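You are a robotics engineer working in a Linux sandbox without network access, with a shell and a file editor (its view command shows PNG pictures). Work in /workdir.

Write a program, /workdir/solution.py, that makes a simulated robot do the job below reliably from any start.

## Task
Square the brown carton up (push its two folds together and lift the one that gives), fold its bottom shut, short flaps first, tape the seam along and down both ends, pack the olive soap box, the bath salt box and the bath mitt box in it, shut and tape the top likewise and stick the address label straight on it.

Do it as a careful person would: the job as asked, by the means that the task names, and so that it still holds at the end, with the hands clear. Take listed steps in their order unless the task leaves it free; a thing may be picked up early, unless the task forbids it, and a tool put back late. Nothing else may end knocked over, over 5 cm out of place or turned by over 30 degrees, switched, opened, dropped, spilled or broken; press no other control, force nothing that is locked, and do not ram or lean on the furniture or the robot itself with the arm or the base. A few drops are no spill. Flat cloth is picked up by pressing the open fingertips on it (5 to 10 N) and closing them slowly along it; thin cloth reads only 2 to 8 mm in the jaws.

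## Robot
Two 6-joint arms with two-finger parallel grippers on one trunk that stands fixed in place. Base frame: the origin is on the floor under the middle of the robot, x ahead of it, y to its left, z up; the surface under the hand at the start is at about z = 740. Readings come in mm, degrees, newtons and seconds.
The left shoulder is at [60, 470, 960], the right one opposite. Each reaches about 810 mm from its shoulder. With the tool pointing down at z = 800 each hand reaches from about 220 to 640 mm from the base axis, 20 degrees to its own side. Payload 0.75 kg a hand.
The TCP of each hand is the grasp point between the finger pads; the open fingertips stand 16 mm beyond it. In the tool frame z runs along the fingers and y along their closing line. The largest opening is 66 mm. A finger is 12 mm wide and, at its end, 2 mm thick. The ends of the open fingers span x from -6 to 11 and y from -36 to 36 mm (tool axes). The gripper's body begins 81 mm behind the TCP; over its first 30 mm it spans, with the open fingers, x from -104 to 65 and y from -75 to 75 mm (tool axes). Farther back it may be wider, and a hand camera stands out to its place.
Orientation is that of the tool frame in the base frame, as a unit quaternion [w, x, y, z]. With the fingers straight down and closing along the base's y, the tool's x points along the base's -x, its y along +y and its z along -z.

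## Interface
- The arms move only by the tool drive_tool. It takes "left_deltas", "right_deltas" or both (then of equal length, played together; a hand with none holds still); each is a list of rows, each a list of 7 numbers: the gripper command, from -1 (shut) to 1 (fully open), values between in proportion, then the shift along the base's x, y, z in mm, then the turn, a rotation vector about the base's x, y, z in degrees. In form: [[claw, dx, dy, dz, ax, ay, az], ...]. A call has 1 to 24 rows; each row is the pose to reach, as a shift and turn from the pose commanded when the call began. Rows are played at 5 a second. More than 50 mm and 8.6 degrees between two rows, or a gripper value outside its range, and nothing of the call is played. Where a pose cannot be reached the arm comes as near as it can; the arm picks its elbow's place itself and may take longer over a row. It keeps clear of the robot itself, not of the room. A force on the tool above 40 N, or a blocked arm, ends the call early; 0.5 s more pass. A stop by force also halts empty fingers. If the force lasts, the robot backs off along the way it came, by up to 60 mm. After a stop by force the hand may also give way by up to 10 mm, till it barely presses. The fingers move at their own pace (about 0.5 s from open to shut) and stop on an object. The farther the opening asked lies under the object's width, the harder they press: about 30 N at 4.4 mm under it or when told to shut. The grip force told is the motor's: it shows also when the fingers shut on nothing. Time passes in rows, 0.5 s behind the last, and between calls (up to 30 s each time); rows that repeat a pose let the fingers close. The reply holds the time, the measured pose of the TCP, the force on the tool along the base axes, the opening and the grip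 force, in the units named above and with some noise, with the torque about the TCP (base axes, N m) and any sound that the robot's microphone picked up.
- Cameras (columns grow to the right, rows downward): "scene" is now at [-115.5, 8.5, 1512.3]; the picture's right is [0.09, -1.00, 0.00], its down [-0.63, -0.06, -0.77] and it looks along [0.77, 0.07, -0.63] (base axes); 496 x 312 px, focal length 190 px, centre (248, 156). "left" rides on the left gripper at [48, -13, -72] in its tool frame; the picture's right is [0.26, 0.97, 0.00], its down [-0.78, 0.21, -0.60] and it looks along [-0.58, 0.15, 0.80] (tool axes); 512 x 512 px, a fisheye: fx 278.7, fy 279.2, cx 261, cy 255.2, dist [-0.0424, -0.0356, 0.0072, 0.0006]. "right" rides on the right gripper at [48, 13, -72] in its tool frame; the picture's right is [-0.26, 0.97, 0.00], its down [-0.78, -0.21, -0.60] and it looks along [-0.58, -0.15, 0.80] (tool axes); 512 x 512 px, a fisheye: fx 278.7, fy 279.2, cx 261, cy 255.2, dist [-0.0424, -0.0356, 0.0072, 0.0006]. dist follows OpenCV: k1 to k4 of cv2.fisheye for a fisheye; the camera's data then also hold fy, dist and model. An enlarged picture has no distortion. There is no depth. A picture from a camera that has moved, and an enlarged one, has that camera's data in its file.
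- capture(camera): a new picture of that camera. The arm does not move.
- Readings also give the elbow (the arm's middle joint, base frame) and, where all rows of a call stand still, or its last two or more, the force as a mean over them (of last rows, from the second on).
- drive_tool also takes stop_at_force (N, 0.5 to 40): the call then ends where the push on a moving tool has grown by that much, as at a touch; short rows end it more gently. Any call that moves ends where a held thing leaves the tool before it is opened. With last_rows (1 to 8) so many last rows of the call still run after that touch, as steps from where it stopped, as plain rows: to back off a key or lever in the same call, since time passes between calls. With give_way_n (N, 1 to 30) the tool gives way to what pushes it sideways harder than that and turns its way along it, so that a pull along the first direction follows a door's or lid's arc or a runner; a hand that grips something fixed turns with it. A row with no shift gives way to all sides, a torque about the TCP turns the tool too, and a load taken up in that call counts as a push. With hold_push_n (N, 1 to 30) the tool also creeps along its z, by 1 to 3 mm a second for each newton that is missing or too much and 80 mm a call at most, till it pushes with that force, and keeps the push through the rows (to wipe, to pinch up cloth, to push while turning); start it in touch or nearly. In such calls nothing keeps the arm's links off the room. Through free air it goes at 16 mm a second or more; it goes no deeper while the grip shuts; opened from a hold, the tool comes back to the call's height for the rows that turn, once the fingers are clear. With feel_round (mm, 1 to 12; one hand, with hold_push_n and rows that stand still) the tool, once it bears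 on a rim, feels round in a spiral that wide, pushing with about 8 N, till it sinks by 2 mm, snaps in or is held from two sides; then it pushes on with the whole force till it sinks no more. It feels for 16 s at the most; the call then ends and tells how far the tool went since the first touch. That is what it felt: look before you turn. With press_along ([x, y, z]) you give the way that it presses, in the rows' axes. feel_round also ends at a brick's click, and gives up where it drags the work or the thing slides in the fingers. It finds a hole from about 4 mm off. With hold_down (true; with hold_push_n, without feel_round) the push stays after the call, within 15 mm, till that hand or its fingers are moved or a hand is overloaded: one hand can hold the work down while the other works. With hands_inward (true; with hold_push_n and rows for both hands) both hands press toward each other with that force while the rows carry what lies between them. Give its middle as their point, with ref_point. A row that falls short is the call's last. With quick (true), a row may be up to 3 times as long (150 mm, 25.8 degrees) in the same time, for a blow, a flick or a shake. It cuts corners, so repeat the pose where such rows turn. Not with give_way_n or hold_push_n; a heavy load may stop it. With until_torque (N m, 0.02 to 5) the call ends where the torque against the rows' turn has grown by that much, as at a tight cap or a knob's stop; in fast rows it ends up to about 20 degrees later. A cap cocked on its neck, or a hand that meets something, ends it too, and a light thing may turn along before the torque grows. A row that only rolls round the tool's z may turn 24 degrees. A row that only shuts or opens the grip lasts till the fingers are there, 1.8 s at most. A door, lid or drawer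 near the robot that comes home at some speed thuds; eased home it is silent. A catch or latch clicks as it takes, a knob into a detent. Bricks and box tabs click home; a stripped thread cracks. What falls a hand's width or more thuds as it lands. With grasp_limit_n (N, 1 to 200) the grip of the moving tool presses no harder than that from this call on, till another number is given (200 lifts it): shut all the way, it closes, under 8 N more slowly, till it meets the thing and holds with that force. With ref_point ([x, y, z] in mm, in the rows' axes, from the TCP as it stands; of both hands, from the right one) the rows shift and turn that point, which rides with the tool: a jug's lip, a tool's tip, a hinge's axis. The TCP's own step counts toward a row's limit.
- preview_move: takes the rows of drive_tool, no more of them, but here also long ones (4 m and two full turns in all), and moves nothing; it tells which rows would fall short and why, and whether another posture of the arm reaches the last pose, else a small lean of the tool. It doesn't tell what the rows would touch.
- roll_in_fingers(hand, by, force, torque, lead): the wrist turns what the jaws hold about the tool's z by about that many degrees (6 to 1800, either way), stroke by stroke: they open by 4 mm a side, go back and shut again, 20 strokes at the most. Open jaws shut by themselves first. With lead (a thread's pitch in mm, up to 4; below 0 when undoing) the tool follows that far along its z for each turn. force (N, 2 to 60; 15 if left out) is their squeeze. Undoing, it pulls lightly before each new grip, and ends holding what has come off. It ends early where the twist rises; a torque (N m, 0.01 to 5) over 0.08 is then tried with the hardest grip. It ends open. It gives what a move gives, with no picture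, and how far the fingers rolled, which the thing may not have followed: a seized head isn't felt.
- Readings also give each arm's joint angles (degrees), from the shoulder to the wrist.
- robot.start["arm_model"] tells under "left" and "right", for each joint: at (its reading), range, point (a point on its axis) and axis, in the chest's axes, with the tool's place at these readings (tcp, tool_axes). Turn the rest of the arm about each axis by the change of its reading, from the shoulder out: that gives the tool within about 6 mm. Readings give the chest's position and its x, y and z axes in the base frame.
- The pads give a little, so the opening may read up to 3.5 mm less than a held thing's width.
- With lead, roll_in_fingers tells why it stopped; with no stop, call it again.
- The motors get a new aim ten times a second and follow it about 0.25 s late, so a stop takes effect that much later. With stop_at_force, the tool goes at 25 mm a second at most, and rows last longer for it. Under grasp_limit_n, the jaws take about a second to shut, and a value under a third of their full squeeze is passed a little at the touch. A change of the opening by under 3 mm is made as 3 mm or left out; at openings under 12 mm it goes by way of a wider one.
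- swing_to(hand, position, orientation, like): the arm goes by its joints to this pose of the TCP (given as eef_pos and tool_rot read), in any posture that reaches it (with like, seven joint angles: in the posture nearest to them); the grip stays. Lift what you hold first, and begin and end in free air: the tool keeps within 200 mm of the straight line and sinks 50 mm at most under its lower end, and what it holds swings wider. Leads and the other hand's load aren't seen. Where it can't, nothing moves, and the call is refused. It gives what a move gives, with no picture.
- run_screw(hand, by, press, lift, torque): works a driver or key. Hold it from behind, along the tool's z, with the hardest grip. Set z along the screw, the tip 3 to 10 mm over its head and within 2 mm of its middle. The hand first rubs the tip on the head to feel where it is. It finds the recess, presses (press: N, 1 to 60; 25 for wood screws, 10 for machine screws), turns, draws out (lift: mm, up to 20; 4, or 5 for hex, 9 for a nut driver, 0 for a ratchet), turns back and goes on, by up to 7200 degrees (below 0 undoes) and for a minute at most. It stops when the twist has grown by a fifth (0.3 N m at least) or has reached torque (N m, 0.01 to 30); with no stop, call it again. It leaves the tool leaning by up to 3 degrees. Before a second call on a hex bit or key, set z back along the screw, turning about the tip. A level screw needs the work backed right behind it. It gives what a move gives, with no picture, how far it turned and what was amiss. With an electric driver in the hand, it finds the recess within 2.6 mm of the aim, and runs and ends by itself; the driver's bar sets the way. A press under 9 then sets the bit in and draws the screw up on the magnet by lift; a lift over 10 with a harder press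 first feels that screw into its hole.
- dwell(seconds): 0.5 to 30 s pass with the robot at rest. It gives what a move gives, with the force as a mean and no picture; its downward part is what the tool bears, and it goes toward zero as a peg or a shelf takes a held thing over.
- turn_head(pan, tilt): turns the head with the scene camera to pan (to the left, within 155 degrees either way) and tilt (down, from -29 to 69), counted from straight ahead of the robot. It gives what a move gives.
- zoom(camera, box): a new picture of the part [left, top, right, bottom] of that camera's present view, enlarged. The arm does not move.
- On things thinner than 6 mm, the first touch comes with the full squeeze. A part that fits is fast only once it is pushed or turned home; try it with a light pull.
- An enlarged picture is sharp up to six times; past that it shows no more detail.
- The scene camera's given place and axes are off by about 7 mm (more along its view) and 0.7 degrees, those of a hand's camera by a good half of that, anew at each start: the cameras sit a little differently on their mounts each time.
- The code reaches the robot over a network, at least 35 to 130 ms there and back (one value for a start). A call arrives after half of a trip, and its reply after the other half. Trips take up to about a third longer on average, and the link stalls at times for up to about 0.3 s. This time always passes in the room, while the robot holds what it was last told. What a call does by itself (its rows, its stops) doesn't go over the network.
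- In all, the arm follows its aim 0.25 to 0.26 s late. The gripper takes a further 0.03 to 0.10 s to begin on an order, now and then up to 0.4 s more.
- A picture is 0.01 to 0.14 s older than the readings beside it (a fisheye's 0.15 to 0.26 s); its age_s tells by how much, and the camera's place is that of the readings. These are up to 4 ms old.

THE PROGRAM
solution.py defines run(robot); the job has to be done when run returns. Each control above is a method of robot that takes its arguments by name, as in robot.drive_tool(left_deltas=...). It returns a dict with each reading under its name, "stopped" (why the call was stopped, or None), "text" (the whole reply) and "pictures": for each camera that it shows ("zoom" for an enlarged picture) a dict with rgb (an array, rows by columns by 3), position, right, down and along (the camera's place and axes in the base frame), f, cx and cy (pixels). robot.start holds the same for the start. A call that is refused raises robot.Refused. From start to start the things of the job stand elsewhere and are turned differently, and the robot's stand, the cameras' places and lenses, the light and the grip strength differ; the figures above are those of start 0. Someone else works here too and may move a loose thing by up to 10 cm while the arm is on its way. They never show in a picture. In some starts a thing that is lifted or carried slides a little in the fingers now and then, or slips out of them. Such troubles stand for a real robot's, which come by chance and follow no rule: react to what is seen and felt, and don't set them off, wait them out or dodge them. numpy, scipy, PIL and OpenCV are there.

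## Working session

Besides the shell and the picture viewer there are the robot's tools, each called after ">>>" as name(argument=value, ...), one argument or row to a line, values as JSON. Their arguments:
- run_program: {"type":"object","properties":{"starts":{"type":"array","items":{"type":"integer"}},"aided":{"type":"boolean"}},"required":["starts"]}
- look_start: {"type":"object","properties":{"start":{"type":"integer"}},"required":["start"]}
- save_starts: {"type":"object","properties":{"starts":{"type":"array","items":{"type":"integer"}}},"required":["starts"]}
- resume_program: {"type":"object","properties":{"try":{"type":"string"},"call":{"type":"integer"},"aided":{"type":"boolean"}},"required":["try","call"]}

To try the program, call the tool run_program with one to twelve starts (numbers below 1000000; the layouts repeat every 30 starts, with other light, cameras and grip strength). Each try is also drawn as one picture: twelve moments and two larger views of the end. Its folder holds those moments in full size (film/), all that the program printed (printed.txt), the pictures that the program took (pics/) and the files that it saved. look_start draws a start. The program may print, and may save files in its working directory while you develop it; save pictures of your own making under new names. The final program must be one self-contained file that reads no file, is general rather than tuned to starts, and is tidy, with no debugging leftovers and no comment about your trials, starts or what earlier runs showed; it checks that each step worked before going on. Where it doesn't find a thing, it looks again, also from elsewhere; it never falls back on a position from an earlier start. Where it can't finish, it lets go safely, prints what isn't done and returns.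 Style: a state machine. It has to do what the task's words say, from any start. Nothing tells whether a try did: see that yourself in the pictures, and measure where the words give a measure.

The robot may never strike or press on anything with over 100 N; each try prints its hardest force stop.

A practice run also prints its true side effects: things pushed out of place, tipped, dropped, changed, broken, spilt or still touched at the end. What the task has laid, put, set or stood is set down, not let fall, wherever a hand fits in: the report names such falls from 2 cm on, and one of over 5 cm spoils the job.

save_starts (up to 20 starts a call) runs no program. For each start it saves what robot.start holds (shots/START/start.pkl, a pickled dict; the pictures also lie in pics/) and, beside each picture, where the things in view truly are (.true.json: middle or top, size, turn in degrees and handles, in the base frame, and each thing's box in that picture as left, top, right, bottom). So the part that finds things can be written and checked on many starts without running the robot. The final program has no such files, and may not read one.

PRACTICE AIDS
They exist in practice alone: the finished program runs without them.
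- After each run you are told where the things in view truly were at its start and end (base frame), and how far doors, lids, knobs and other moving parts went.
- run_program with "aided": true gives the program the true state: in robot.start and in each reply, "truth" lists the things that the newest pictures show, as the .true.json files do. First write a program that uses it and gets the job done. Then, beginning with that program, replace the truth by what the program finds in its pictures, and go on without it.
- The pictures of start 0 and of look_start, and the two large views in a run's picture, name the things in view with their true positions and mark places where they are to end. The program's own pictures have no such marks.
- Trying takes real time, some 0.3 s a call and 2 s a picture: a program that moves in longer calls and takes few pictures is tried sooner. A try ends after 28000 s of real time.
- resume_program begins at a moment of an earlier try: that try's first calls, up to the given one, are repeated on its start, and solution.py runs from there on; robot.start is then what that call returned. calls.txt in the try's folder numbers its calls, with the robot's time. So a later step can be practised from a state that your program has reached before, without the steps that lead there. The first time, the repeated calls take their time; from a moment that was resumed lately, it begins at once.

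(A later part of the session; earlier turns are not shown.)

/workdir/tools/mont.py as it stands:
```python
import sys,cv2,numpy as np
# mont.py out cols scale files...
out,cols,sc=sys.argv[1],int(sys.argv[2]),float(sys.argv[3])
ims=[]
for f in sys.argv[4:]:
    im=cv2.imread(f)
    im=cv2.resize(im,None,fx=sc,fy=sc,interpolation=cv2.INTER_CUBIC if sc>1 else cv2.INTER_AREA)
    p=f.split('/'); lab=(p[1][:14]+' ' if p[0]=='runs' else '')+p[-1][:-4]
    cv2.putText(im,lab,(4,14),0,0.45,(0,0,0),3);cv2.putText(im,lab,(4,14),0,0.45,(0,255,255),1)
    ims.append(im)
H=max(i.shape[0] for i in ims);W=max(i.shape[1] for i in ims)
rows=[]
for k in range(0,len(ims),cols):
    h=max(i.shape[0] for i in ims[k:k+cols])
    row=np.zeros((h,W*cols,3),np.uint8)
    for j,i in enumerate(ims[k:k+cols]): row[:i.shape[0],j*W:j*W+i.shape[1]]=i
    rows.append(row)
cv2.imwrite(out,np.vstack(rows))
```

```bash
cd /workdir && cat src/c_job.py
```

```text
# ---------------------------------------------------------------- the job

PARKED = {LEFT: vec(250, 650, 1100), RIGHT: vec(250, -650, 1100)}
SPRING_BACK, OVER_SQUARE = 54.0, 138.0
CREASE_TORQUE = 240.0
SEAM, TAPE_END = LENGTH + 2 * CARD, 50.0


def first_reachable(arm, routes, near=None, beside=()):
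    """The first route within the arm's reach that keeps clear of the other hand at the aims beside."""
    for route in routes:
        if all(hand_gap(aim, other) > 4 for other in beside for aim in route) and arm.reaches(route, near):
            return route
    raise Trouble(f"the work is out of the {arm.side} arm's reach")


def crease_force(bend, radius):
    return CREASE_TORQUE / radius * float(np.clip(bend / SPRING_BACK, 0, 1))


def between(start, end, share, height=0.0):
    """Turn and new middle of a carton on its way from start to end."""
    return (turn_by(share * turn_between(start.axes, end.axes)),
            start.middle + share * (end.middle - start.middle) + height * EZ)


class Job:
    """The state machine: each state is a method that does one step and names the next."""

    def __init__(self, robot, eye=None):
        self.rig = Rig(robot)
        self.left, self.right = self.rig.arms
        self.eye = eye or Eye(robot)
        self.carton = None
        self.end = BOTTOM
        self.state = "survey"

    def step(self):
        self.state = getattr(self, self.state)()

    # ------------------------------------------------------------ moves that several states use

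    def park(self, *arms):
        for arm in arms:
            self.rig.swing(arm, Aim(PARKED[arm.side], tool(0, 0), load=NO_LOAD))

    def hover(self, arm, aim, height=110.0):
        """Swing in above aim, as high as the arm reaches."""
        above, = first_reachable(arm, ([replace(aim, pos=aim.pos + EZ * height * share)]
                                       for share in (1, 0.8, 0.6, 0.4, 0)))
        self.rig.swing(arm, above)

    def arrive(self, arm, aim, height=110.0):
        self.hover(arm, aim, height)
        self.rig.go(arm, aim)

    def touch_down(self, arm, point, rot):
        """Lower the shut fingertips onto a level face at point; returns the height that they read there."""
        self.rig.go(arm, tip_at(point + 8 * EZ, rot))
        for depth in (2.5, 5, 7.5, 10, 12.5):
            self.rig.go(arm, tip_at(point - depth * EZ, rot), step=4, pause=1)
            if arm.tip[2] - (point[2] - depth) > 2.5:
                return arm.tip[2]
        raise Trouble("the fingers found no surface")

    # ------------------------------------------------------------ squaring up

    def survey(self):
        self.park(self.left, self.right)
        self.eye.survey()
        self.carton = self.eye.flat_carton()
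        return "slide_flat"

    def slide_flat(self):
        """Draw the flat carton to where both hands can work on it."""
        rig, carton, goal = self.rig, self.carton, self.eye.flat_place()
        if norm(goal.middle - carton.middle) < 22 and norm(turn_between(carton.axes, goal.axes)) < 7:
            return "raise_flap"
        routes = {}
        for arm, along in ((self.left, -35), (self.right, 175)):
            spot = carton.point(along, 0, 8)
            path = [middle + spin @ (spot - carton.middle)
                    for spin, middle in (between(carton, goal, share) for share in np.linspace(0, 1, 6))]
            toward = bearing(path[3] - arm.shoulder)
            routes[arm] = first_reachable(arm, ([tip_at(p, tool(toward, tilt), grip=SHUT) for p in path]
                                                for tilt in (12, 22, 32, 42, 52)))
        for arm, route in routes.items():
            self.arrive(arm, replace(route[0], pos=route[0].pos + 12 * EZ))
            drop = self.touch_down(arm, route[0].pos + TIP * route[0].rot[:, 2], route[0].rot) - TABLE - 11.5
            pull = 3 * unit(route[-1].pos - route[0].pos)
            routes[arm] = [replace(aim, pos=aim.pos + drop * EZ, load=wrench(min(i, 1) * pull - 7 * EZ))
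                           for i, aim in enumerate(route)]
        rig.move(routes, step=8, pause=2)
        rig.relax(*rig.arms)
        rig.move({arm: Aim(arm.pos + 70 * EZ) for arm in rig.arms})
        self.park(*rig.arms)
        self.carton = self.eye.carton(goal)
        return "slide_flat"

    def raise_flap(self):
        """Hold the carton down and bend its upper bottom flap up, to bare the lower one."""
        rig, left, right, carton = self.rig, self.left, self.right, self.carton
        u, v, _ = carton.axes.T
        hold, = first_reachable(right, ([tip_at(spot, tool(bearing(spot - right.shoulder) + 25, tilt), grip=SHUT)]
                                        for spot in (carton.point(along, 5, 20) for along in (80, 110, 140))
                                        for tilt in (35, 42, 48, 54)))
        self.arrive(right, hold)
        self.touch_down(right, hold.pos + TIP * hold.rot[:, 2] - 11.5 * EZ, hold.rot)
        rig.press(right, -20 * EZ)

        hinge = carton.point(60, -HEIGHT / 2, 0)
        beside = hinge - (FLAP + 14) * v - CARD * EZ
        rot = first_reachable(left, ([tip_at(beside, tool(bearing(v) + aside, tilt, 90))]
                                     for tilt in (44, 38, 32, 26) for aside in (0, -15)))[0].rot
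        self.arrive(left, tip_at(beside + 18 * EZ, rot, grip=SHUT))
        hinge[2] = self.touch_down(left, beside + 1.4 * EZ, rot) - 1.4
        rig.go(left, tip_at(hinge - (FLAP + 12) * v + 8 * EZ, rot), step=4)
        rig.settle(left, tolerance=1.5)
        rig.go(left, tip_at(hinge - (FLAP - 6) * v + 8 * EZ, rot), tip_at(hinge - (FLAP - 6) * v + 8 * EZ, rot, 3 * v),
               tip_at(hinge - (FLAP - 6) * v + 3.6 * EZ, rot, 3 * v), step=3)
        hinge += v * ((left.tip - hinge) @ v + FLAP - 1)

        def arc(angle, radius, inward, onward):
            out, on = sin(angle) * EZ - cos(angle) * v, sin(angle) * v + cos(angle) * EZ
            return tip_at(hinge + 5.6 * EZ + radius * out, rot, onward * on - inward * out)

        rig.go(left, *(arc(a, FLAP - 5, 4, min(4, a / 4)) for a in (6, 15, 25, 35, 45, 60, 75, 90)), step=4)
        rig.go(left, *(arc(a, FLAP - 9, 0, 0) for a in (75, 60, 45, 30)), step=7)
        rig.go(left, arc(25, FLAP + 16, 0, 0))
        rig.relax(right)
        rig.move({right: Aim(right.aim.pos + 90 * EZ), left: Aim(left.aim.pos + 60 * EZ)})
        self.carton = self.eye.carton(replace(carton, flaps={**carton.flaps, BACK_BOTTOM: -41.0}))
        return "open_carton"

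    def shear(self, goal, hold=0):
        """Pin the front flap, push the right fold toward the left one and lift it, till the walls stand at goal."""
        rig, left, right, carton = self.rig, self.left, self.right, self.carton
        u, v, _ = carton.axes.T
        flat = carton.shear < 10
        spot = carton.point(62 if flat else 5, -HEIGHT / 2 - FLAP + 11, 1.4)
        before, *_ = first_reachable(left, ([tip_at(spot - 24 * v + 22 * EZ, rot, grip=SHUT), tip_at(spot, rot)]
                                            for tilt in (46, 42, 38) for aside in (0, -12)
                                            for rot in [tool(bearing(v) + aside, tilt, 90)]))
        self.arrive(left, before)
        self.touch_down(left, spot, before.rot)
        rig.press(left, -18 * EZ)

        hinge = carton.point(LENGTH / 2, -34 if flat else -20, 0)

        def arc(angle, radius, inward=0.0, onward=0.0):
            out, on = cos(angle) * u + sin(angle) * EZ, cos(angle) * EZ - sin(angle) * u
            toward = np.interp(angle, (10, 90), (bearing(-u), bearing(hinge - right.shoulder) + 15))
            rot = tool(toward, np.interp(angle, (10, 60, 140), (12, 35, 55)), 90)
            return tip_at(hinge + radius * out, rot, onward * on - inward * out, SHUT)

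        def lift(angle):
            radius, inward, onward = (np.interp(angle, (30, 70), ends) for ends in ((WIDTH, WIDTH - 12), (6, 0), (2, 3)))
            return arc(angle - np.interp(angle, (0, 60), (0, 2)), radius, inward, onward)

        if flat:
            start = arc(0, WIDTH + 14)
            self.arrive(right, replace(start, pos=start.pos + 10 * EZ))
            hinge[2] = self.touch_down(right, hinge + (WIDTH + 14) * u - CARD * EZ, start.rot) + CARD
            rig.go(right, arc(0.4, WIDTH + 12), step=4)
            rig.settle(right)
            rig.go(right, arc(0.4, WIDTH), arc(0.4, WIDTH, 6), step=4)
            hinge += u * np.clip((right.tip - hinge) @ u - WIDTH - 2, -10, 10)
        else:
            self.arrive(right, arc(carton.shear - 8, WIDTH + 24 if carton.shear < 60 else WIDTH - 12))
            rig.go(right, lift(carton.shear - 6), step=8)
        rig.go(right, *(lift(a) for a in np.linspace(carton.shear, goal, 12)[1:]), step=7, pause=2)
        if hold:
            rig.wait(hold)
        self.eye.note("pushed")
        rest = goal - SPRING_BACK
        rig.go(right, *(arc(a, WIDTH - 10) for a in np.linspace(goal, rest - 14, 6)[1:]), arc(rest - 14, WIDTH + 25), step=14)
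        rig.relax(left)
        rig.go(left, tip_at(spot + 6 * EZ, before.rot), before)
        rig.move({right: Aim(right.aim.pos + 70 * EZ), left: Aim(left.aim.pos + 60 * EZ - 10 * v)})
        self.park(right)
        self.carton = self.eye.carton(replace(carton, shear=rest))

    def open_carton(self):
        self.shear(98)
        return "make_room"

    def carry_by_flap(self, goal, lift):
        """Take the carton by its back bottom flap and set it down as goal."""
        rig, left, carton = self.rig, self.left, self.carton
        hinge, along, out, normal = carton.flap_frame(BACK_BOTTOM)
        u = carton.axes[:, 0]
        hinge = hinge + u * ((carton.middle - hinge) @ u)

        def route(splay, aside):
            rot = tool_along(-out * cos(splay) + u * sin(splay), normal)
            point = hinge + 45 * out - aside * u

            def carried(share, height):
                spin, middle = between(carton, goal, share, height)
                return Aim(middle + spin @ (point - carton.middle), spin @ rot, SHUT)

            return [Aim(point - 55 * rot[:, 2], rot, jaws(46), NO_LOAD), Aim(point),
                    *(carried(share, lift) for share in np.linspace(0, 1, 7)), carried(1, 8), carried(1, -2)]

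        before, grasp, *carried = first_reachable(left, (route(splay, aside) for aside in (0, 25, 50)
                                                         for splay in (15, 8, 25, 0, 35)))
        self.arrive(left, before, 70)
        rig.go(left, grasp, step=14)
        rig.grip(left, SHUT)
        if not 0.8 < left.width < 8:
            raise Trouble("the flap is not between the fingers")
        rig.go(left, *carried[:-2], step=18, swivel=5)
        self.eye.note("carried")
        rig.go(left, *carried[-2:], step=6)
        rig.grip(left, jaws(30))
        rig.shift(left, -55 * left.aim.rot[:, 2], step=14)

    def make_room(self):
        goal = replace(self.carton, origin=self.eye.squaring_place(), axes=turn(EZ, -90))
        if norm(goal.origin - self.carton.origin) > 15:
            self.carry_by_flap(goal, 25)
            self.rig.shift(self.left, 40 * EZ)
            self.park(self.left)
            self.carton = self.eye.carton(goal)
        return "square"

    def square(self):
        self.shear(OVER_SQUARE, hold=28)
        return "stand_up"

    def stand_up(self):
        goal = self.carton.standing(self.eye.work_spot(), WORK_HEADING, bottom_up=True)
        self.carry_by_flap(goal, 45)
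        self.park(self.left)
        self.carton = self.eye.carton(goal)
        return "fold_short_flaps"

    # ------------------------------------------------------------ shutting

    def on_flap(self, flap, angle, radius, rot, push=1.0, shift=0.0):
        """Aim with the shut fingertips on a flap's outside, when it is folded by angle."""
        bent = replace(self.carton, flaps={flap: angle})
        hinge, _, out, normal = bent.flap_frame(flap)
        force = push * crease_force(angle - self.carton.flaps[flap], radius)
        corner = 6 * abs(rot[:, 0] @ normal) + 2 * abs(rot[:, 1] @ normal)
        return tip_at(hinge + radius * out + (CARD + corner) * normal + shift, rot, -force * normal, SHUT)

    @property
    def seam(self):
        """Middle of the shut flaps' outside, the way that the tape runs, and the way across it to the far flap."""
        u = self.carton.axes[:, 0]
        run = u * np.sign(u @ heading(WORK_HEADING))
        return self.carton.middle + (HEIGHT / 2 + CARD) * EZ, run, np.cross(run, EZ)

    def flap_toward(self, direction):
        return max(((wall, self.end) for wall in range(4)), key=lambda flap: self.carton.wall_frame(flap[0])[2] @ direction)

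    def short_fold(self, flap, goal, radii, leans, sideways, roll):
        inward = -self.carton.wall_frame(flap[0])[2]
        return [self.on_flap(flap, angle, np.interp(angle, (40, 100), radii),
                             rolled(tool_leaning(inward, np.interp(angle, (30, 90), leans), sideways), roll))
                for angle in np.linspace(self.carton.flaps[flap] - 20, goal, 12)]

    def fold_short_flaps(self):
        """Both at once, so that the pushes cancel; then the open left hand takes both over."""
        rig, left, right = self.rig, self.left, self.right
        top, run, across = self.seam

        def holding(lean):
            rot = rolled(tool_leaning(-run, lean, -4), 180)
            low = top + 36 * across - 4 * run - 19 * EZ
            return [tip_at(low + 22 * run + 70 * EZ, rot, grip=OPEN), tip_at(low + 22 * run + 4 * EZ, rot), tip_at(low, rot)]

        hold = first_reachable(left, (holding(lean) for lean in (10, 13, 16, 19, 22, 26)))
        rights = first_reachable(right, (self.short_fold(self.flap_toward(-run), 116, (46, 33), (42, lean), sideways, 90)
                                         for lean in (45, 50) for sideways in (0, -8, -16, -24, -32)), beside=hold)
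        lefts = first_reachable(left, (self.short_fold(self.flap_toward(run), 116, (46, 46), (32, 22), sideways, 180)
                                       for sideways in (0, -8, -16)))
        self.hover(left, lefts[0], 70)
        self.hover(right, rights[0], 70)
        rig.move({left: lefts[0], right: rights[0]})
        rig.move({left: lefts[1:], right: rights[1:]}, step=7)
        rig.move({left: Aim(load=NO_LOAD), right: Aim(load=wrench(-8 * EZ))})
        self.eye.note("folded")
        rig.go(left, Aim(left.aim.pos + 55 * EZ + 10 * run), hold[0], step=14)
        rig.settle(left, tolerance=2)
        rig.go(left, *hold[1:], step=8)
        self.eye.note("over")
        rig.relax(right)
        rig.shift(right, 20 * EZ - 70 * right.aim.rot[:, 2], step=14)
        self.eye.note("held")
        return "fold_near_flap"

    def fold_near_flap(self):
        """The right fingertips press on the flap's edge, which keeps the carton on its feet, and lead it round."""
        rig, left, right = self.rig, self.left, self.right
        _, run, across = self.seam
        flap = self.flap_toward(-across)
        rest = self.carton.flaps[flap]

        def pose(angle, sideways, clear=0.0):
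            hinge, _, out, normal = replace(self.carton, flaps={flap: angle}).flap_frame(flap)
            rot = rolled(tool_leaning(across, np.interp(angle, (0, 45, 80), (15, 25, 42)), sideways), -90)
            radius, squeeze = np.interp(angle, (45, 80), (FLAP + 1, 46)), np.interp(angle, (45, 70), (5, 0))
            point = hinge + (radius + clear) * out + np.interp(angle, (0, 45, 60), (1.7, 4, 7)) * normal - 55 * run
            force = -squeeze * out - crease_force(angle - rest, radius) * normal
            return tip_at(point, rot, force * (clear == 0), SHUT)

        fold = first_reachable(right, ([pose(rest, sideways, 16), pose(rest, sideways, 0.1),
                                        *(pose(angle, sideways) for angle in np.linspace(rest, 89, 10))]
                                       for sideways in (20, 28, 12, 36)), beside=[left.aim])
        self.arrive(right, fold[0], 60)
        rig.settle(right)
        rig.go(right, *fold[1:], step=5, pause=1)
        rig.press(right, -15 * EZ)
        rig.shift(left, 30 * EZ - 80 * left.aim.rot[:, 2], step=14)
        self.carton = self.eye.carton(replace(self.carton, flaps={**self.carton.flaps, flap: 90.0}))
        return "fold_far_flap"

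    def fold_far_flap(self):
        """The right hand holds the carton by the shut flap while the left one pushes the last flap over."""
        rig, left, right = self.rig, self.left, self.right
        _, run, across = self.seam
        flap = self.flap_toward(across)
        rest = self.carton.flaps[flap]

        def pose(angle, sideways, shift):
            rot = rolled(tool_leaning(-across, np.interp(angle, (-50, 30), (78, 45)), sideways), -90)
            return self.on_flap(flap, angle, np.interp(angle, (0, 60), (56, 42)), rot, shift=shift * run)

        fold = first_reachable(left, ([pose(angle, sideways, shift) for angle in (rest - 18, *np.linspace(rest, 89, 12))]
                                      for shift in (-15, 10, 35) for sideways in (15, 25, 35)), beside=[right.aim])
        self.arrive(left, replace(fold[0], pos=fold[0].pos - 45 * fold[0].rot[:, 2]), 90)
        rig.go(left, fold[0])
        braced = [Aim(load=right.aim.load - wrench(0.5 * (aim.load[:3] @ across) * across)) for aim in fold]
        rig.move({left: fold[1:], right: braced[1:]}, step=6, pause=2)
        rig.press(left, -10 * EZ)
        self.eye.note("shut")
        rig.relax(left, right)
        rig.move({arm: Aim(arm.aim.pos + 25 * EZ - 70 * arm.aim.rot[:, 2]) for arm in rig.arms}, step=14)
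        self.carton = self.eye.carton(replace(self.carton, flaps={**self.carton.flaps, flap: 50.0}))
        self.park(left, right)
        return "take_gun"

    # ------------------------------------------------------------ taping

    def take_gun(self):
        rig, right = self.rig, self.right
        self.gun = gun = self.eye.gun()
        grasp = tip_at(gun.origin + gun.axes @ GUN_GRASP, gun.axes @ tool(0, GUN_TILT, 180), grip=jaws(50))
        self.arrive(right, replace(grasp, pos=grasp.pos - 55 * grasp.rot[:, 2]), 70)
        rig.settle(right, tolerance=1.5)
        rig.go(right, grasp, step=10)
        rig.grip(right, SHUT)
        if not 16 < right.width < 26:
            raise Trouble("the tape gun's handle is not between the fingers")
        gun.hand_pos, gun.hand_rot = gun.axes.T @ (right.pos - gun.origin), gun.axes.T @ right.rot
        rig.go(right, *(gun.tipped(angle) for angle in np.linspace(5, 65, 7)), step=14, swivel=5)
        rig.go(right, gun.tipped(65, 110), step=20)
        top, run, _ = self.seam
        rig.go(right, gun.hanging(top - 175 * run + 10 * EZ, run, -20))
        self.eye.note_gun(self)
        return "hold_flaps"

    def hold_flaps(self):
        """The left hand presses both long flaps flat, with a finger on each."""
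        rig, left = self.rig, self.left
        top, run, across = self.seam
        spot = top + 62 * run + 2 * across
        above, flat = first_reachable(left, ([tip_at(spot + 75 * EZ, rot, grip=OPEN), tip_at(spot + 2 * EZ, rot, -12 * EZ)]
                                             for lean in (30, 24, 36) for roll in (0, 180)
                                             for rot in [rolled(tool_leaning(-run, lean, closing=across), roll)]))
        self.arrive(left, above, 50)
        rig.settle(left, tolerance=2)
        rig.go(left, flat, step=9, pause=2)
        self.carton = self.eye.carton(self.carton)
        return "tape_first_end"

    def roller_at(self, along, height, lean, onward=0.0, down=0.0):
        """Aim with the roller's axle along the seam from its first end and above it, pushing onward and down."""
        top, run, _ = self.seam
        return self.gun.hanging(top + (along - SEAM / 2) * run + height * EZ, run, lean, onward * run - down * EZ)

    def tape_first_end(self):
        """Press the tape on the end wall till it is heard to take, roll it up the wall and lead it over the edge."""
        rig, right, at = self.rig, self.right, self.roller_at
        rig.go(right, at(-ROLLER_RADIUS - 20, -TAPE_END, -30))
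        rig.settle(right, tolerance=2)
        rips = rig.rips
        for force in (2, 3, 4, 5, 6, 7):
            rig.go(right, at(-ROLLER_RADIUS, -TAPE_END, -30, force), step=5, pause=1)
            if rig.rips > rips:
                break
        else:
            raise Trouble("the tape does not take on the wall")
        rig.go(right, at(-ROLLER_RADIUS, -12, -30, force, -1), at(-ROLLER_RADIUS, 4, -30, 2, -1),
               at(-ROLLER_RADIUS + 4, ROLLER_RADIUS + 10, -28, 0, -1), at(10, ROLLER_RADIUS + 8, -25, 1),
               at(14, ROLLER_RADIUS, -25, 1, 6), at(100, ROLLER_RADIUS, -20, 1, 6), step=5)
        self.eye.note_gun(self)
        return "tape_seam"

    def tape_seam(self):
        """The left hand makes way and holds the carton from the side, while the roller runs on to the far edge."""
        rig, left, right, at = self.rig, self.left, self.right, self.roller_at
        top, run, across = self.seam
        rig.relax(left)
        rig.shift(left, 20 * EZ - 50 * left.aim.rot[:, 2], step=10)
        spot = top + 52 * across - 5 * run
        above, flat = first_reachable(left, ([tip_at(spot + 25 * EZ, rot, grip=OPEN), tip_at(spot + 3 * EZ, rot, -12 * EZ)]
                                             for lean in (60, 55, 50) for sideways in (0, 10, 20)
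                                             for rot in [rolled(tool_leaning(-across, lean, sideways), 90)]))
        rig.go(left, Aim(left.aim.pos + 60 * across + 20 * run), replace(above, pos=above.pos + 40 * across), above)
        rig.settle(left, tolerance=2)
        rig.go(left, flat, step=6, pause=1)
        self.eye.note("held")
        rig.go(right, at(SEAM - 5, ROLLER_RADIUS, -8, 1, 5), at(SEAM + 12, ROLLER_RADIUS, -4, 1, 2),
               at(SEAM + 28, ROLLER_RADIUS, 0, 1), step=6, swivel=3)
        self.eye.note_gun(self)
        return "tape_last_end"

    def tape_last_end(self):
        rig, right, at = self.rig, self.right, self.roller_at
        wall = SEAM + ROLLER_RADIUS
        rig.go(right, at(wall + 20, 8, 30, 1), at(wall + 22, -8, 56, 1, 1), step=14, swivel=4)
        self.eye.note_gun(self)
        rig.go(right, at(wall, -14, 56, -2, 1), at(wall, -18, 56, -4, 1), step=4, pause=1)
        self.eye.note_gun(self)
        rig.go(right, at(wall, -TAPE_END - 15, 56, -4, 1), step=5)
        self.eye.note_gun(self)
        return "cut_tape"

    def cut_tape(self):
        rig, right, at = self.rig, self.right, self.roller_at
        wall = SEAM + ROLLER_RADIUS
        for lean, out in ((45, 0), (35, 3), (25, 8)):
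            rig.go(right, at(wall + out, -TAPE_END - 15, lean, -4, 1), step=5, swivel=3, pause=1)
            self.eye.note_gun(self)
        rig.go(right, at(wall + 45, -TAPE_END - 15, 25), step=6)
        self.eye.note_gun(self)
        rig.go(right, at(wall + 70, 40, 20), step=10)
        self.eye.note_gun(self)
        self.eye.note("cut")
        return "return_gun"

    def return_gun(self):
        return None
```

View /workdir/v/a.png

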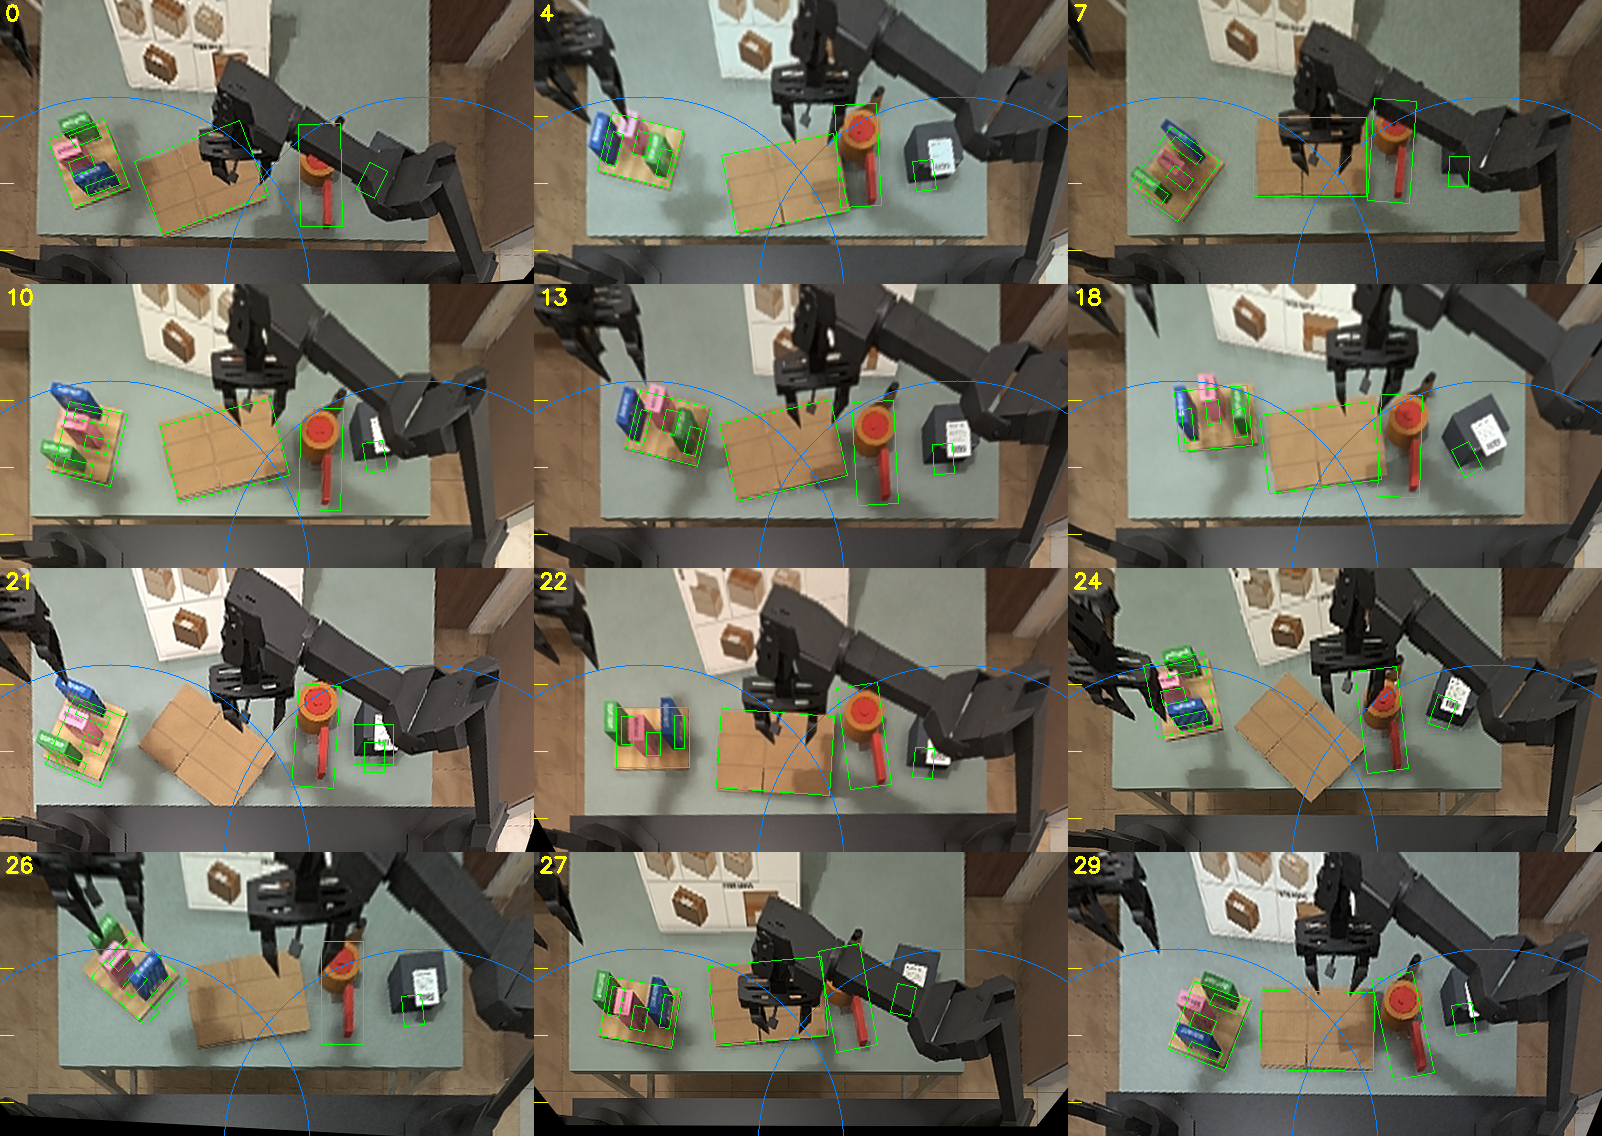

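```bash
cd /workdir && cat solution.py; cat tools/last.sh; ls runs | tail -12; cat tools/drysol.py; grep -h -o "finger_force[^,]*" runs/*/printed.txt | head -3
```

```text
import sys; sys.path.insert(0,'/workdir')
from dev import *
def run(robot):
    s=go(robot,resume=('052',157),until='tape_first_end'); rig,left,right,gun=s.rig,s.left,s.right,s.gun; at=s.roller_at
    top,run,across=s.seam; R=ROLLER_RADIUS; e0=top-SEAM/2*run
    def roller(tag=''):
        G=right.rot@gun.hand_rot.T; d=right.pos+G@(ROLLER-gun.hand_pos)-e0
        log(f'   {tag}[{rig.robot.n}] u,w,z',np.round([d@run,d@across,d[2]],1),f'lean {np.degrees(np.arcsin(-G[:,0]@run)):.0f} w{right.width:.1f} rips {rig.rips}')
    rig.go(right,at(-R-25,-55,-30)); rig.go(right,at(-R-25,-55,2),step=10); rig.settle(right,tolerance=2); roller()
    for F in (0,2,3,4,5): rig.go(right,at(-R,-55,2,F),step=5,pause=1); roller(f'F{F}')
    for z in (-45,-35,-25,-15): rig.go(right,at(-R,z,2,5),step=3); roller(f'z{z}')
    rig.go(right,at(-R,4,0,2),at(-R+4,R+4,-5,0),at(10,R+4,-10,1),at(14,R,-10,1,5),step=4); roller()
    rig.go(right,at(100,R,-20,1,5),step=5); roller()
    rig.relax(left); rig.shift(left,20*EZ-50*left.aim.rot[:,2],step=10)
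    spot=top+52*across-5*run
    above,flat=first_reachable(left,([tip_at(spot+25*EZ,rot,grip=OPEN),tip_at(spot+3*EZ,rot,-14*EZ)] for rot in [rolled(tool_leaning(-across,60,0),90)]))
    rig.go(left,Aim(left.aim.pos+60*across+20*run),replace(above,pos=above.pos+40*across),above); rig.go(left,flat,step=6,pause=1)
    for u,F in ((125,3),(150,2),(175,1),(200,4)): rig.go(right,at(u,R,-15,1,F),step=4,pause=1); roller(f'top F{F}')
    wall=SEAM+R
    rig.go(right,at(wall+5,R,-5,0,0),at(wall+14,8,30),at(wall+16,-8,78),step=10,swivel=4); roller()
    for F in (0,2,3,4,5,6): rig.go(right,at(wall+6,-14,78,-F),step=4,pause=1); roller(f'F{F}')
    for z in (-25,-35,-45,-55): rig.go(right,at(wall+6,z,78,-6),step=3); roller(f'z{z}')
    s.eye.note_gun(s,120)
    rig.go(right,at(wall+40,-55,78),step=6); roller(); s.eye.note_gun(s,120)
    rig.go(right,at(wall+30,-30,30),at(wall+30,60,-10),at(SEAM-60,100,-20),step=10); s.eye.zoom(top+100*run,120)
#!/bin/bash
# last.sh cols scale [pattern] : print log + montage of newest run
R=$(ls -dt runs/*/ | head -1); R=${R%/}; rm -f v/a.png
echo $R; cut -c1-${W:-220} $R/log.txt | tail -${N:-60}
F=$(ls $R/pics/*.png 2>/dev/null| grep -v '/000_' | grep -E "${3:-zoom|left|right}")
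[ -n "$F" ] && python3 tools/mont.py v/a.png ${1:-3} ${2:-1} $F
047_start3
048_start3
049_start3
050_start3
051_start3
052_start3
053_start3
054_start3
055_start3
056_start3
057_start3
058_start3
"""dry-run solution.py offline"""
import sys,os; sys.argv=sys.argv[:1]; exec(open('/workdir/tools/dry2.py').read())
open('log.txt','w').close()
TrueEye.carton=DryEye.carton; TrueEye.note=DryEye.note; TrueEye.note_gun=DryEye.note_gun
st=pickle.load(open('/workdir/shots/3/start.pkl','rb')); st['truth']=json.load(open('/workdir/shots/3/all.json'))
G={}; exec(open('/workdir/solution.py').read(),G)
try: G['run'](Fake(st))
finally: print(''.join(l for l in open('log.txt') if not l.startswith('[')))
finger_force'
finger_force'
finger_force: 0.0
```

```bash
cd /workdir && for r in 053 055 056 057 058; do echo "--- $r"; cut -c1-210 runs/${r}_*/log.txt | tail -32; done; head -c 600 runs/058_*/calls.txt
```

```text
--- 053
== tape_first_end @157
[162] drive R p(594,-137,1008) e[-1.3  3.7 -4.6] F(17,1,-6) w22.3 heard: rip
[164] drive R p(470,-74,1085) e[ -1.    1.2 -10.8] F(10,5,2) w22.1 heard: snap, rip, rip, rip, rip
  roller u,w,z (103,-2,2) lean -20  gun[165] true-believed in gun axes(-6,0,-1) yaw 152.0 tilt 90 w22.1 q(32,14,86,58,42,-49) []
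== tape_seam @165
  held[174] mid(375,-32,858) u-28 uz=0 vz=-90 th=88 B(90,90,90,90) T(3,0,1,0) err 2 n10
[175] drive R p(341,-5,1096) e[ 47.1 -23.9 -24. ] F(7,9,-2) w22.1 heard: rip, rip, rip
  roller u,w,z (245,-2,5) lean -1  gun[177] true-believed in gun axes(-1,7,0) yaw 144.0 tilt 90 w21.8 q(66,3,95,-9,23,11) []
== tape_last_end @177
  roller u,w,z (248,1,-12) lean 56  gun[179] true-believed in gun axes(6,7,-1) yaw -26.0 tilt 91 w21.8 q(101,27,84,-83,61,46) []
  roller u,w,z (209,5,-14) lean 58  gun[181] true-believed in gun axes(9,-2,2) yaw -30.0 tilt 92 w23.9 q(98,26,88,-87,59,47) []
  roller u,w,z (208,4,-61) lean 58  gun[183] true-believed in gun axes(8,-1,3) yaw -30.0 tilt 92 w23.9 q(98,30,92,-91,58,56) []
== cut_tape @183
  roller u,w,z (212,5,-59) lean 49  gun[185] true-believed in gun axes(8,0,3) yaw -29.0 tilt 91 w23.9 q(94,22,95,-87,50,57) []
  roller u,w,z (219,7,-57) lean 38  gun[187] true-believed in gun axes(6,0,3) yaw -29.0 tilt 91 w24.1 q(90,16,98,-83,42,59) []
  roller u,w,z (227,7,-54) lean 28  gun[189] true-believed in gun axes(4,0,4) yaw -29.0 tilt 91 w24.1 q(85,12,100,-77,33,59) []
  roller u,w,z (258,1,-65) lean 26  gun[191] true-believed in gun axes(5,7,-1) yaw -23.0 tilt 93 w22.4 q(88,14,97,-74,37,60) []
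  roller u,w,z (282,0,34) lean 22  gun[193] true-believed in gun axes(6,5,0) yaw -24.0 tilt 92 w22.4 q(88,11,81,-51,46,36) []
  cut[194] mid(375,-33,858) u-28 uz=0 vz=-90 th=88 B(90,90,90,90) T(3,0,1,0) err 1 n10
== return_gun @194
--- 055
== tape_first_end @157
[158] drive R p(611,-144,1037) e[ 82.8 -38.7 -16.6] F(-11,-4,-6) w21.7 stopped in row 3 (right hand): the force on the tool passed its limit at 51 N (the readings are from after the stop); the commanded pose is
--- 056
== tape_first_end @157
[158] drive R p(609,-141,1048) e[ 80.4 -36.1  -5.7] F(-11,-3,-6) w21.7 stopped in row 4 (right hand): the force on the tool passed its limit at 40 N (the readings are from after the stop); the commanded pose is
--- 057
== tape_first_end @157
[159] drive R p(603,-142,977) e[ 74.4 -36.8 -76.9] F(-9,-3,-5) w21.7 stopped in row 4 (right hand): the force on the tool passed its limit at 40 N (the readings are from after the stop); the commanded pose is n
--- 058
[167] drive R p(498,-86,1072) e[-8.   7.2 -1.9] F(6,0,-11) w23.0 heard: rip
   z-35[167] u,w,z [  6.    3.6 -35.6] lean -0 w23.0 rips 2
   z-25[168] u,w,z [  5.9   4.3 -25.4] lean -0 w23.0 rips 2
   z-15[169] u,w,z [  6.2   4.6 -14.8] lean -0 w23.0 rips 2
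[170] drive R p(516,-98,1108) e[-2.9  1.9 -2.3] F(2,0,4) w21.8 heard: rip, rip
   [170] u,w,z [16.8 -1.7 10.1] lean -10 w21.8 rips 4
[171] drive R p(468,-74,1092) e[-3.3  0.4 -3.7] F(11,7,0) w21.7 heard: rip, rip
   [171] u,w,z [102.8  -2.7   8.7] lean -20 w21.7 rips 6
   top F3[177] u,w,z [130.  -3.   9.] lean -15 w21.7 rips 6
   top F2[178] u,w,z [155.7  -1.4   9.1] lean -15 w21.7 rips 6
   top F1[179] u,w,z [182.8  -0.1  11.7] lean -16 w21.7 rips 6
   top F4[180] u,w,z [201.5  -2.7   9.8] lean -15 w21.7 rips 6
[181] drive R p(179,80,1087) e[ 81.3 -43.7 109.7] F(0,-8,-2) w21.7 heard: snap
   [182] u,w,z [236.5   6.9   4.8] lean 79 w21.7 rips 6
[183] drive R p(100,122,980) e[-6.   3.5  8.7] F(-6,13,-9) w21.7 heard: rip
   F0[183] u,w,z [229.5   9.1   2. ] lean 80 w21.7 rips 7
   F2[184] u,w,z [225.9   7.4   5.6] lean 81 w21.7 rips 7
   F3[185] u,w,z [225.7   6.6   5.8] lean 81 w21.7 rips 7
   F4[186] u,w,z [225.8   6.8   5.6] lean 81 w21.7 rips 7
   F5[187] u,w,z [225.6   6.3   5.8] lean 81 w21.7 rips 7
   F6[188] u,w,z [184.2   5.1  12.9] lean 83 w21.7 rips 7
   z-25[189] u,w,z [186.3   4.7   9.3] lean 84 w21.7 rips 7
[190] drive R p(140,117,965) e[33.3 -2.1 14.2] F(1,-4,4) w21.8 heard: rip
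   z-35[190] u,w,z [186.7   6.5   6. ] lean 86 w21.8 rips 8
   z-45[191] u,w,z [186.4   7.   -0.5] lean 86 w22.3 rips 8
[192] drive R p(139,117,946) e[33.  -1.6 15.8] F(1,-4,4) w22.7 heard: rip
   z-55[192] u,w,z [186.    7.   -7.4] lean 87 w22.7 rips 9
  roller u,w,z (186,7,-7) lean 87  gun[193] true-believed in gun axes(6,7,1) yaw -31.0 tilt 89 w22.7 q(101,45,82,-100,73,38) []
[194] drive R p(74,138,941) e[-2.   3.7 10.4] F(2,-8,-1) w22.4 heard: rip
   [194] u,w,z [261.4   8.2 -41.1] lean 79 w22.4 rips 10
  roller u,w,z (261,8,-41) lean 79  gun[195] true-believed in gun axes(8,1,3) yaw -30.0 tilt 93 w22.4 q(107,49,73,-96,74,42) []
[197] drive R p(412,-46,1183) e[-17.8   6.5  -0.5] F(-8,-6,-9) w21.7 heard: snap
1 2.4 s swing_to
2 5.0 s swing_to
3 6.1 s turn_head
4 6.2 s capture
5 8.7 s swing_to
6 10.0 s drive_tool
7 10.8 s drive_tool
8 12.1 s drive_tool
9 13.1 s drive_tool
10 15.4 s swing_to
11 16.8 s drive_tool
12 17.5 s drive_tool
13 18.9 s drive_tool
14 21.2 s drive_tool
15 22.2 s drive_tool
16 23.3 s drive_tool
17 25.8 s swing_to
18 28.2 s swing_to
19 28.2 s zoom
20 30.6 s swing_to
21 32.0 s drive_tool
22 32.8 s drive_tool
23 34.1 s drive_tool
24 35.7 s drive_tool
25 38.7 s swing_to
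26 40.1 s drive_tool
27 40.8 s drive_tool
28 42.2 s drive_tool
29 43.1 s drive_tool
30 44.3 s drive_tool
31 46.6 s 
```

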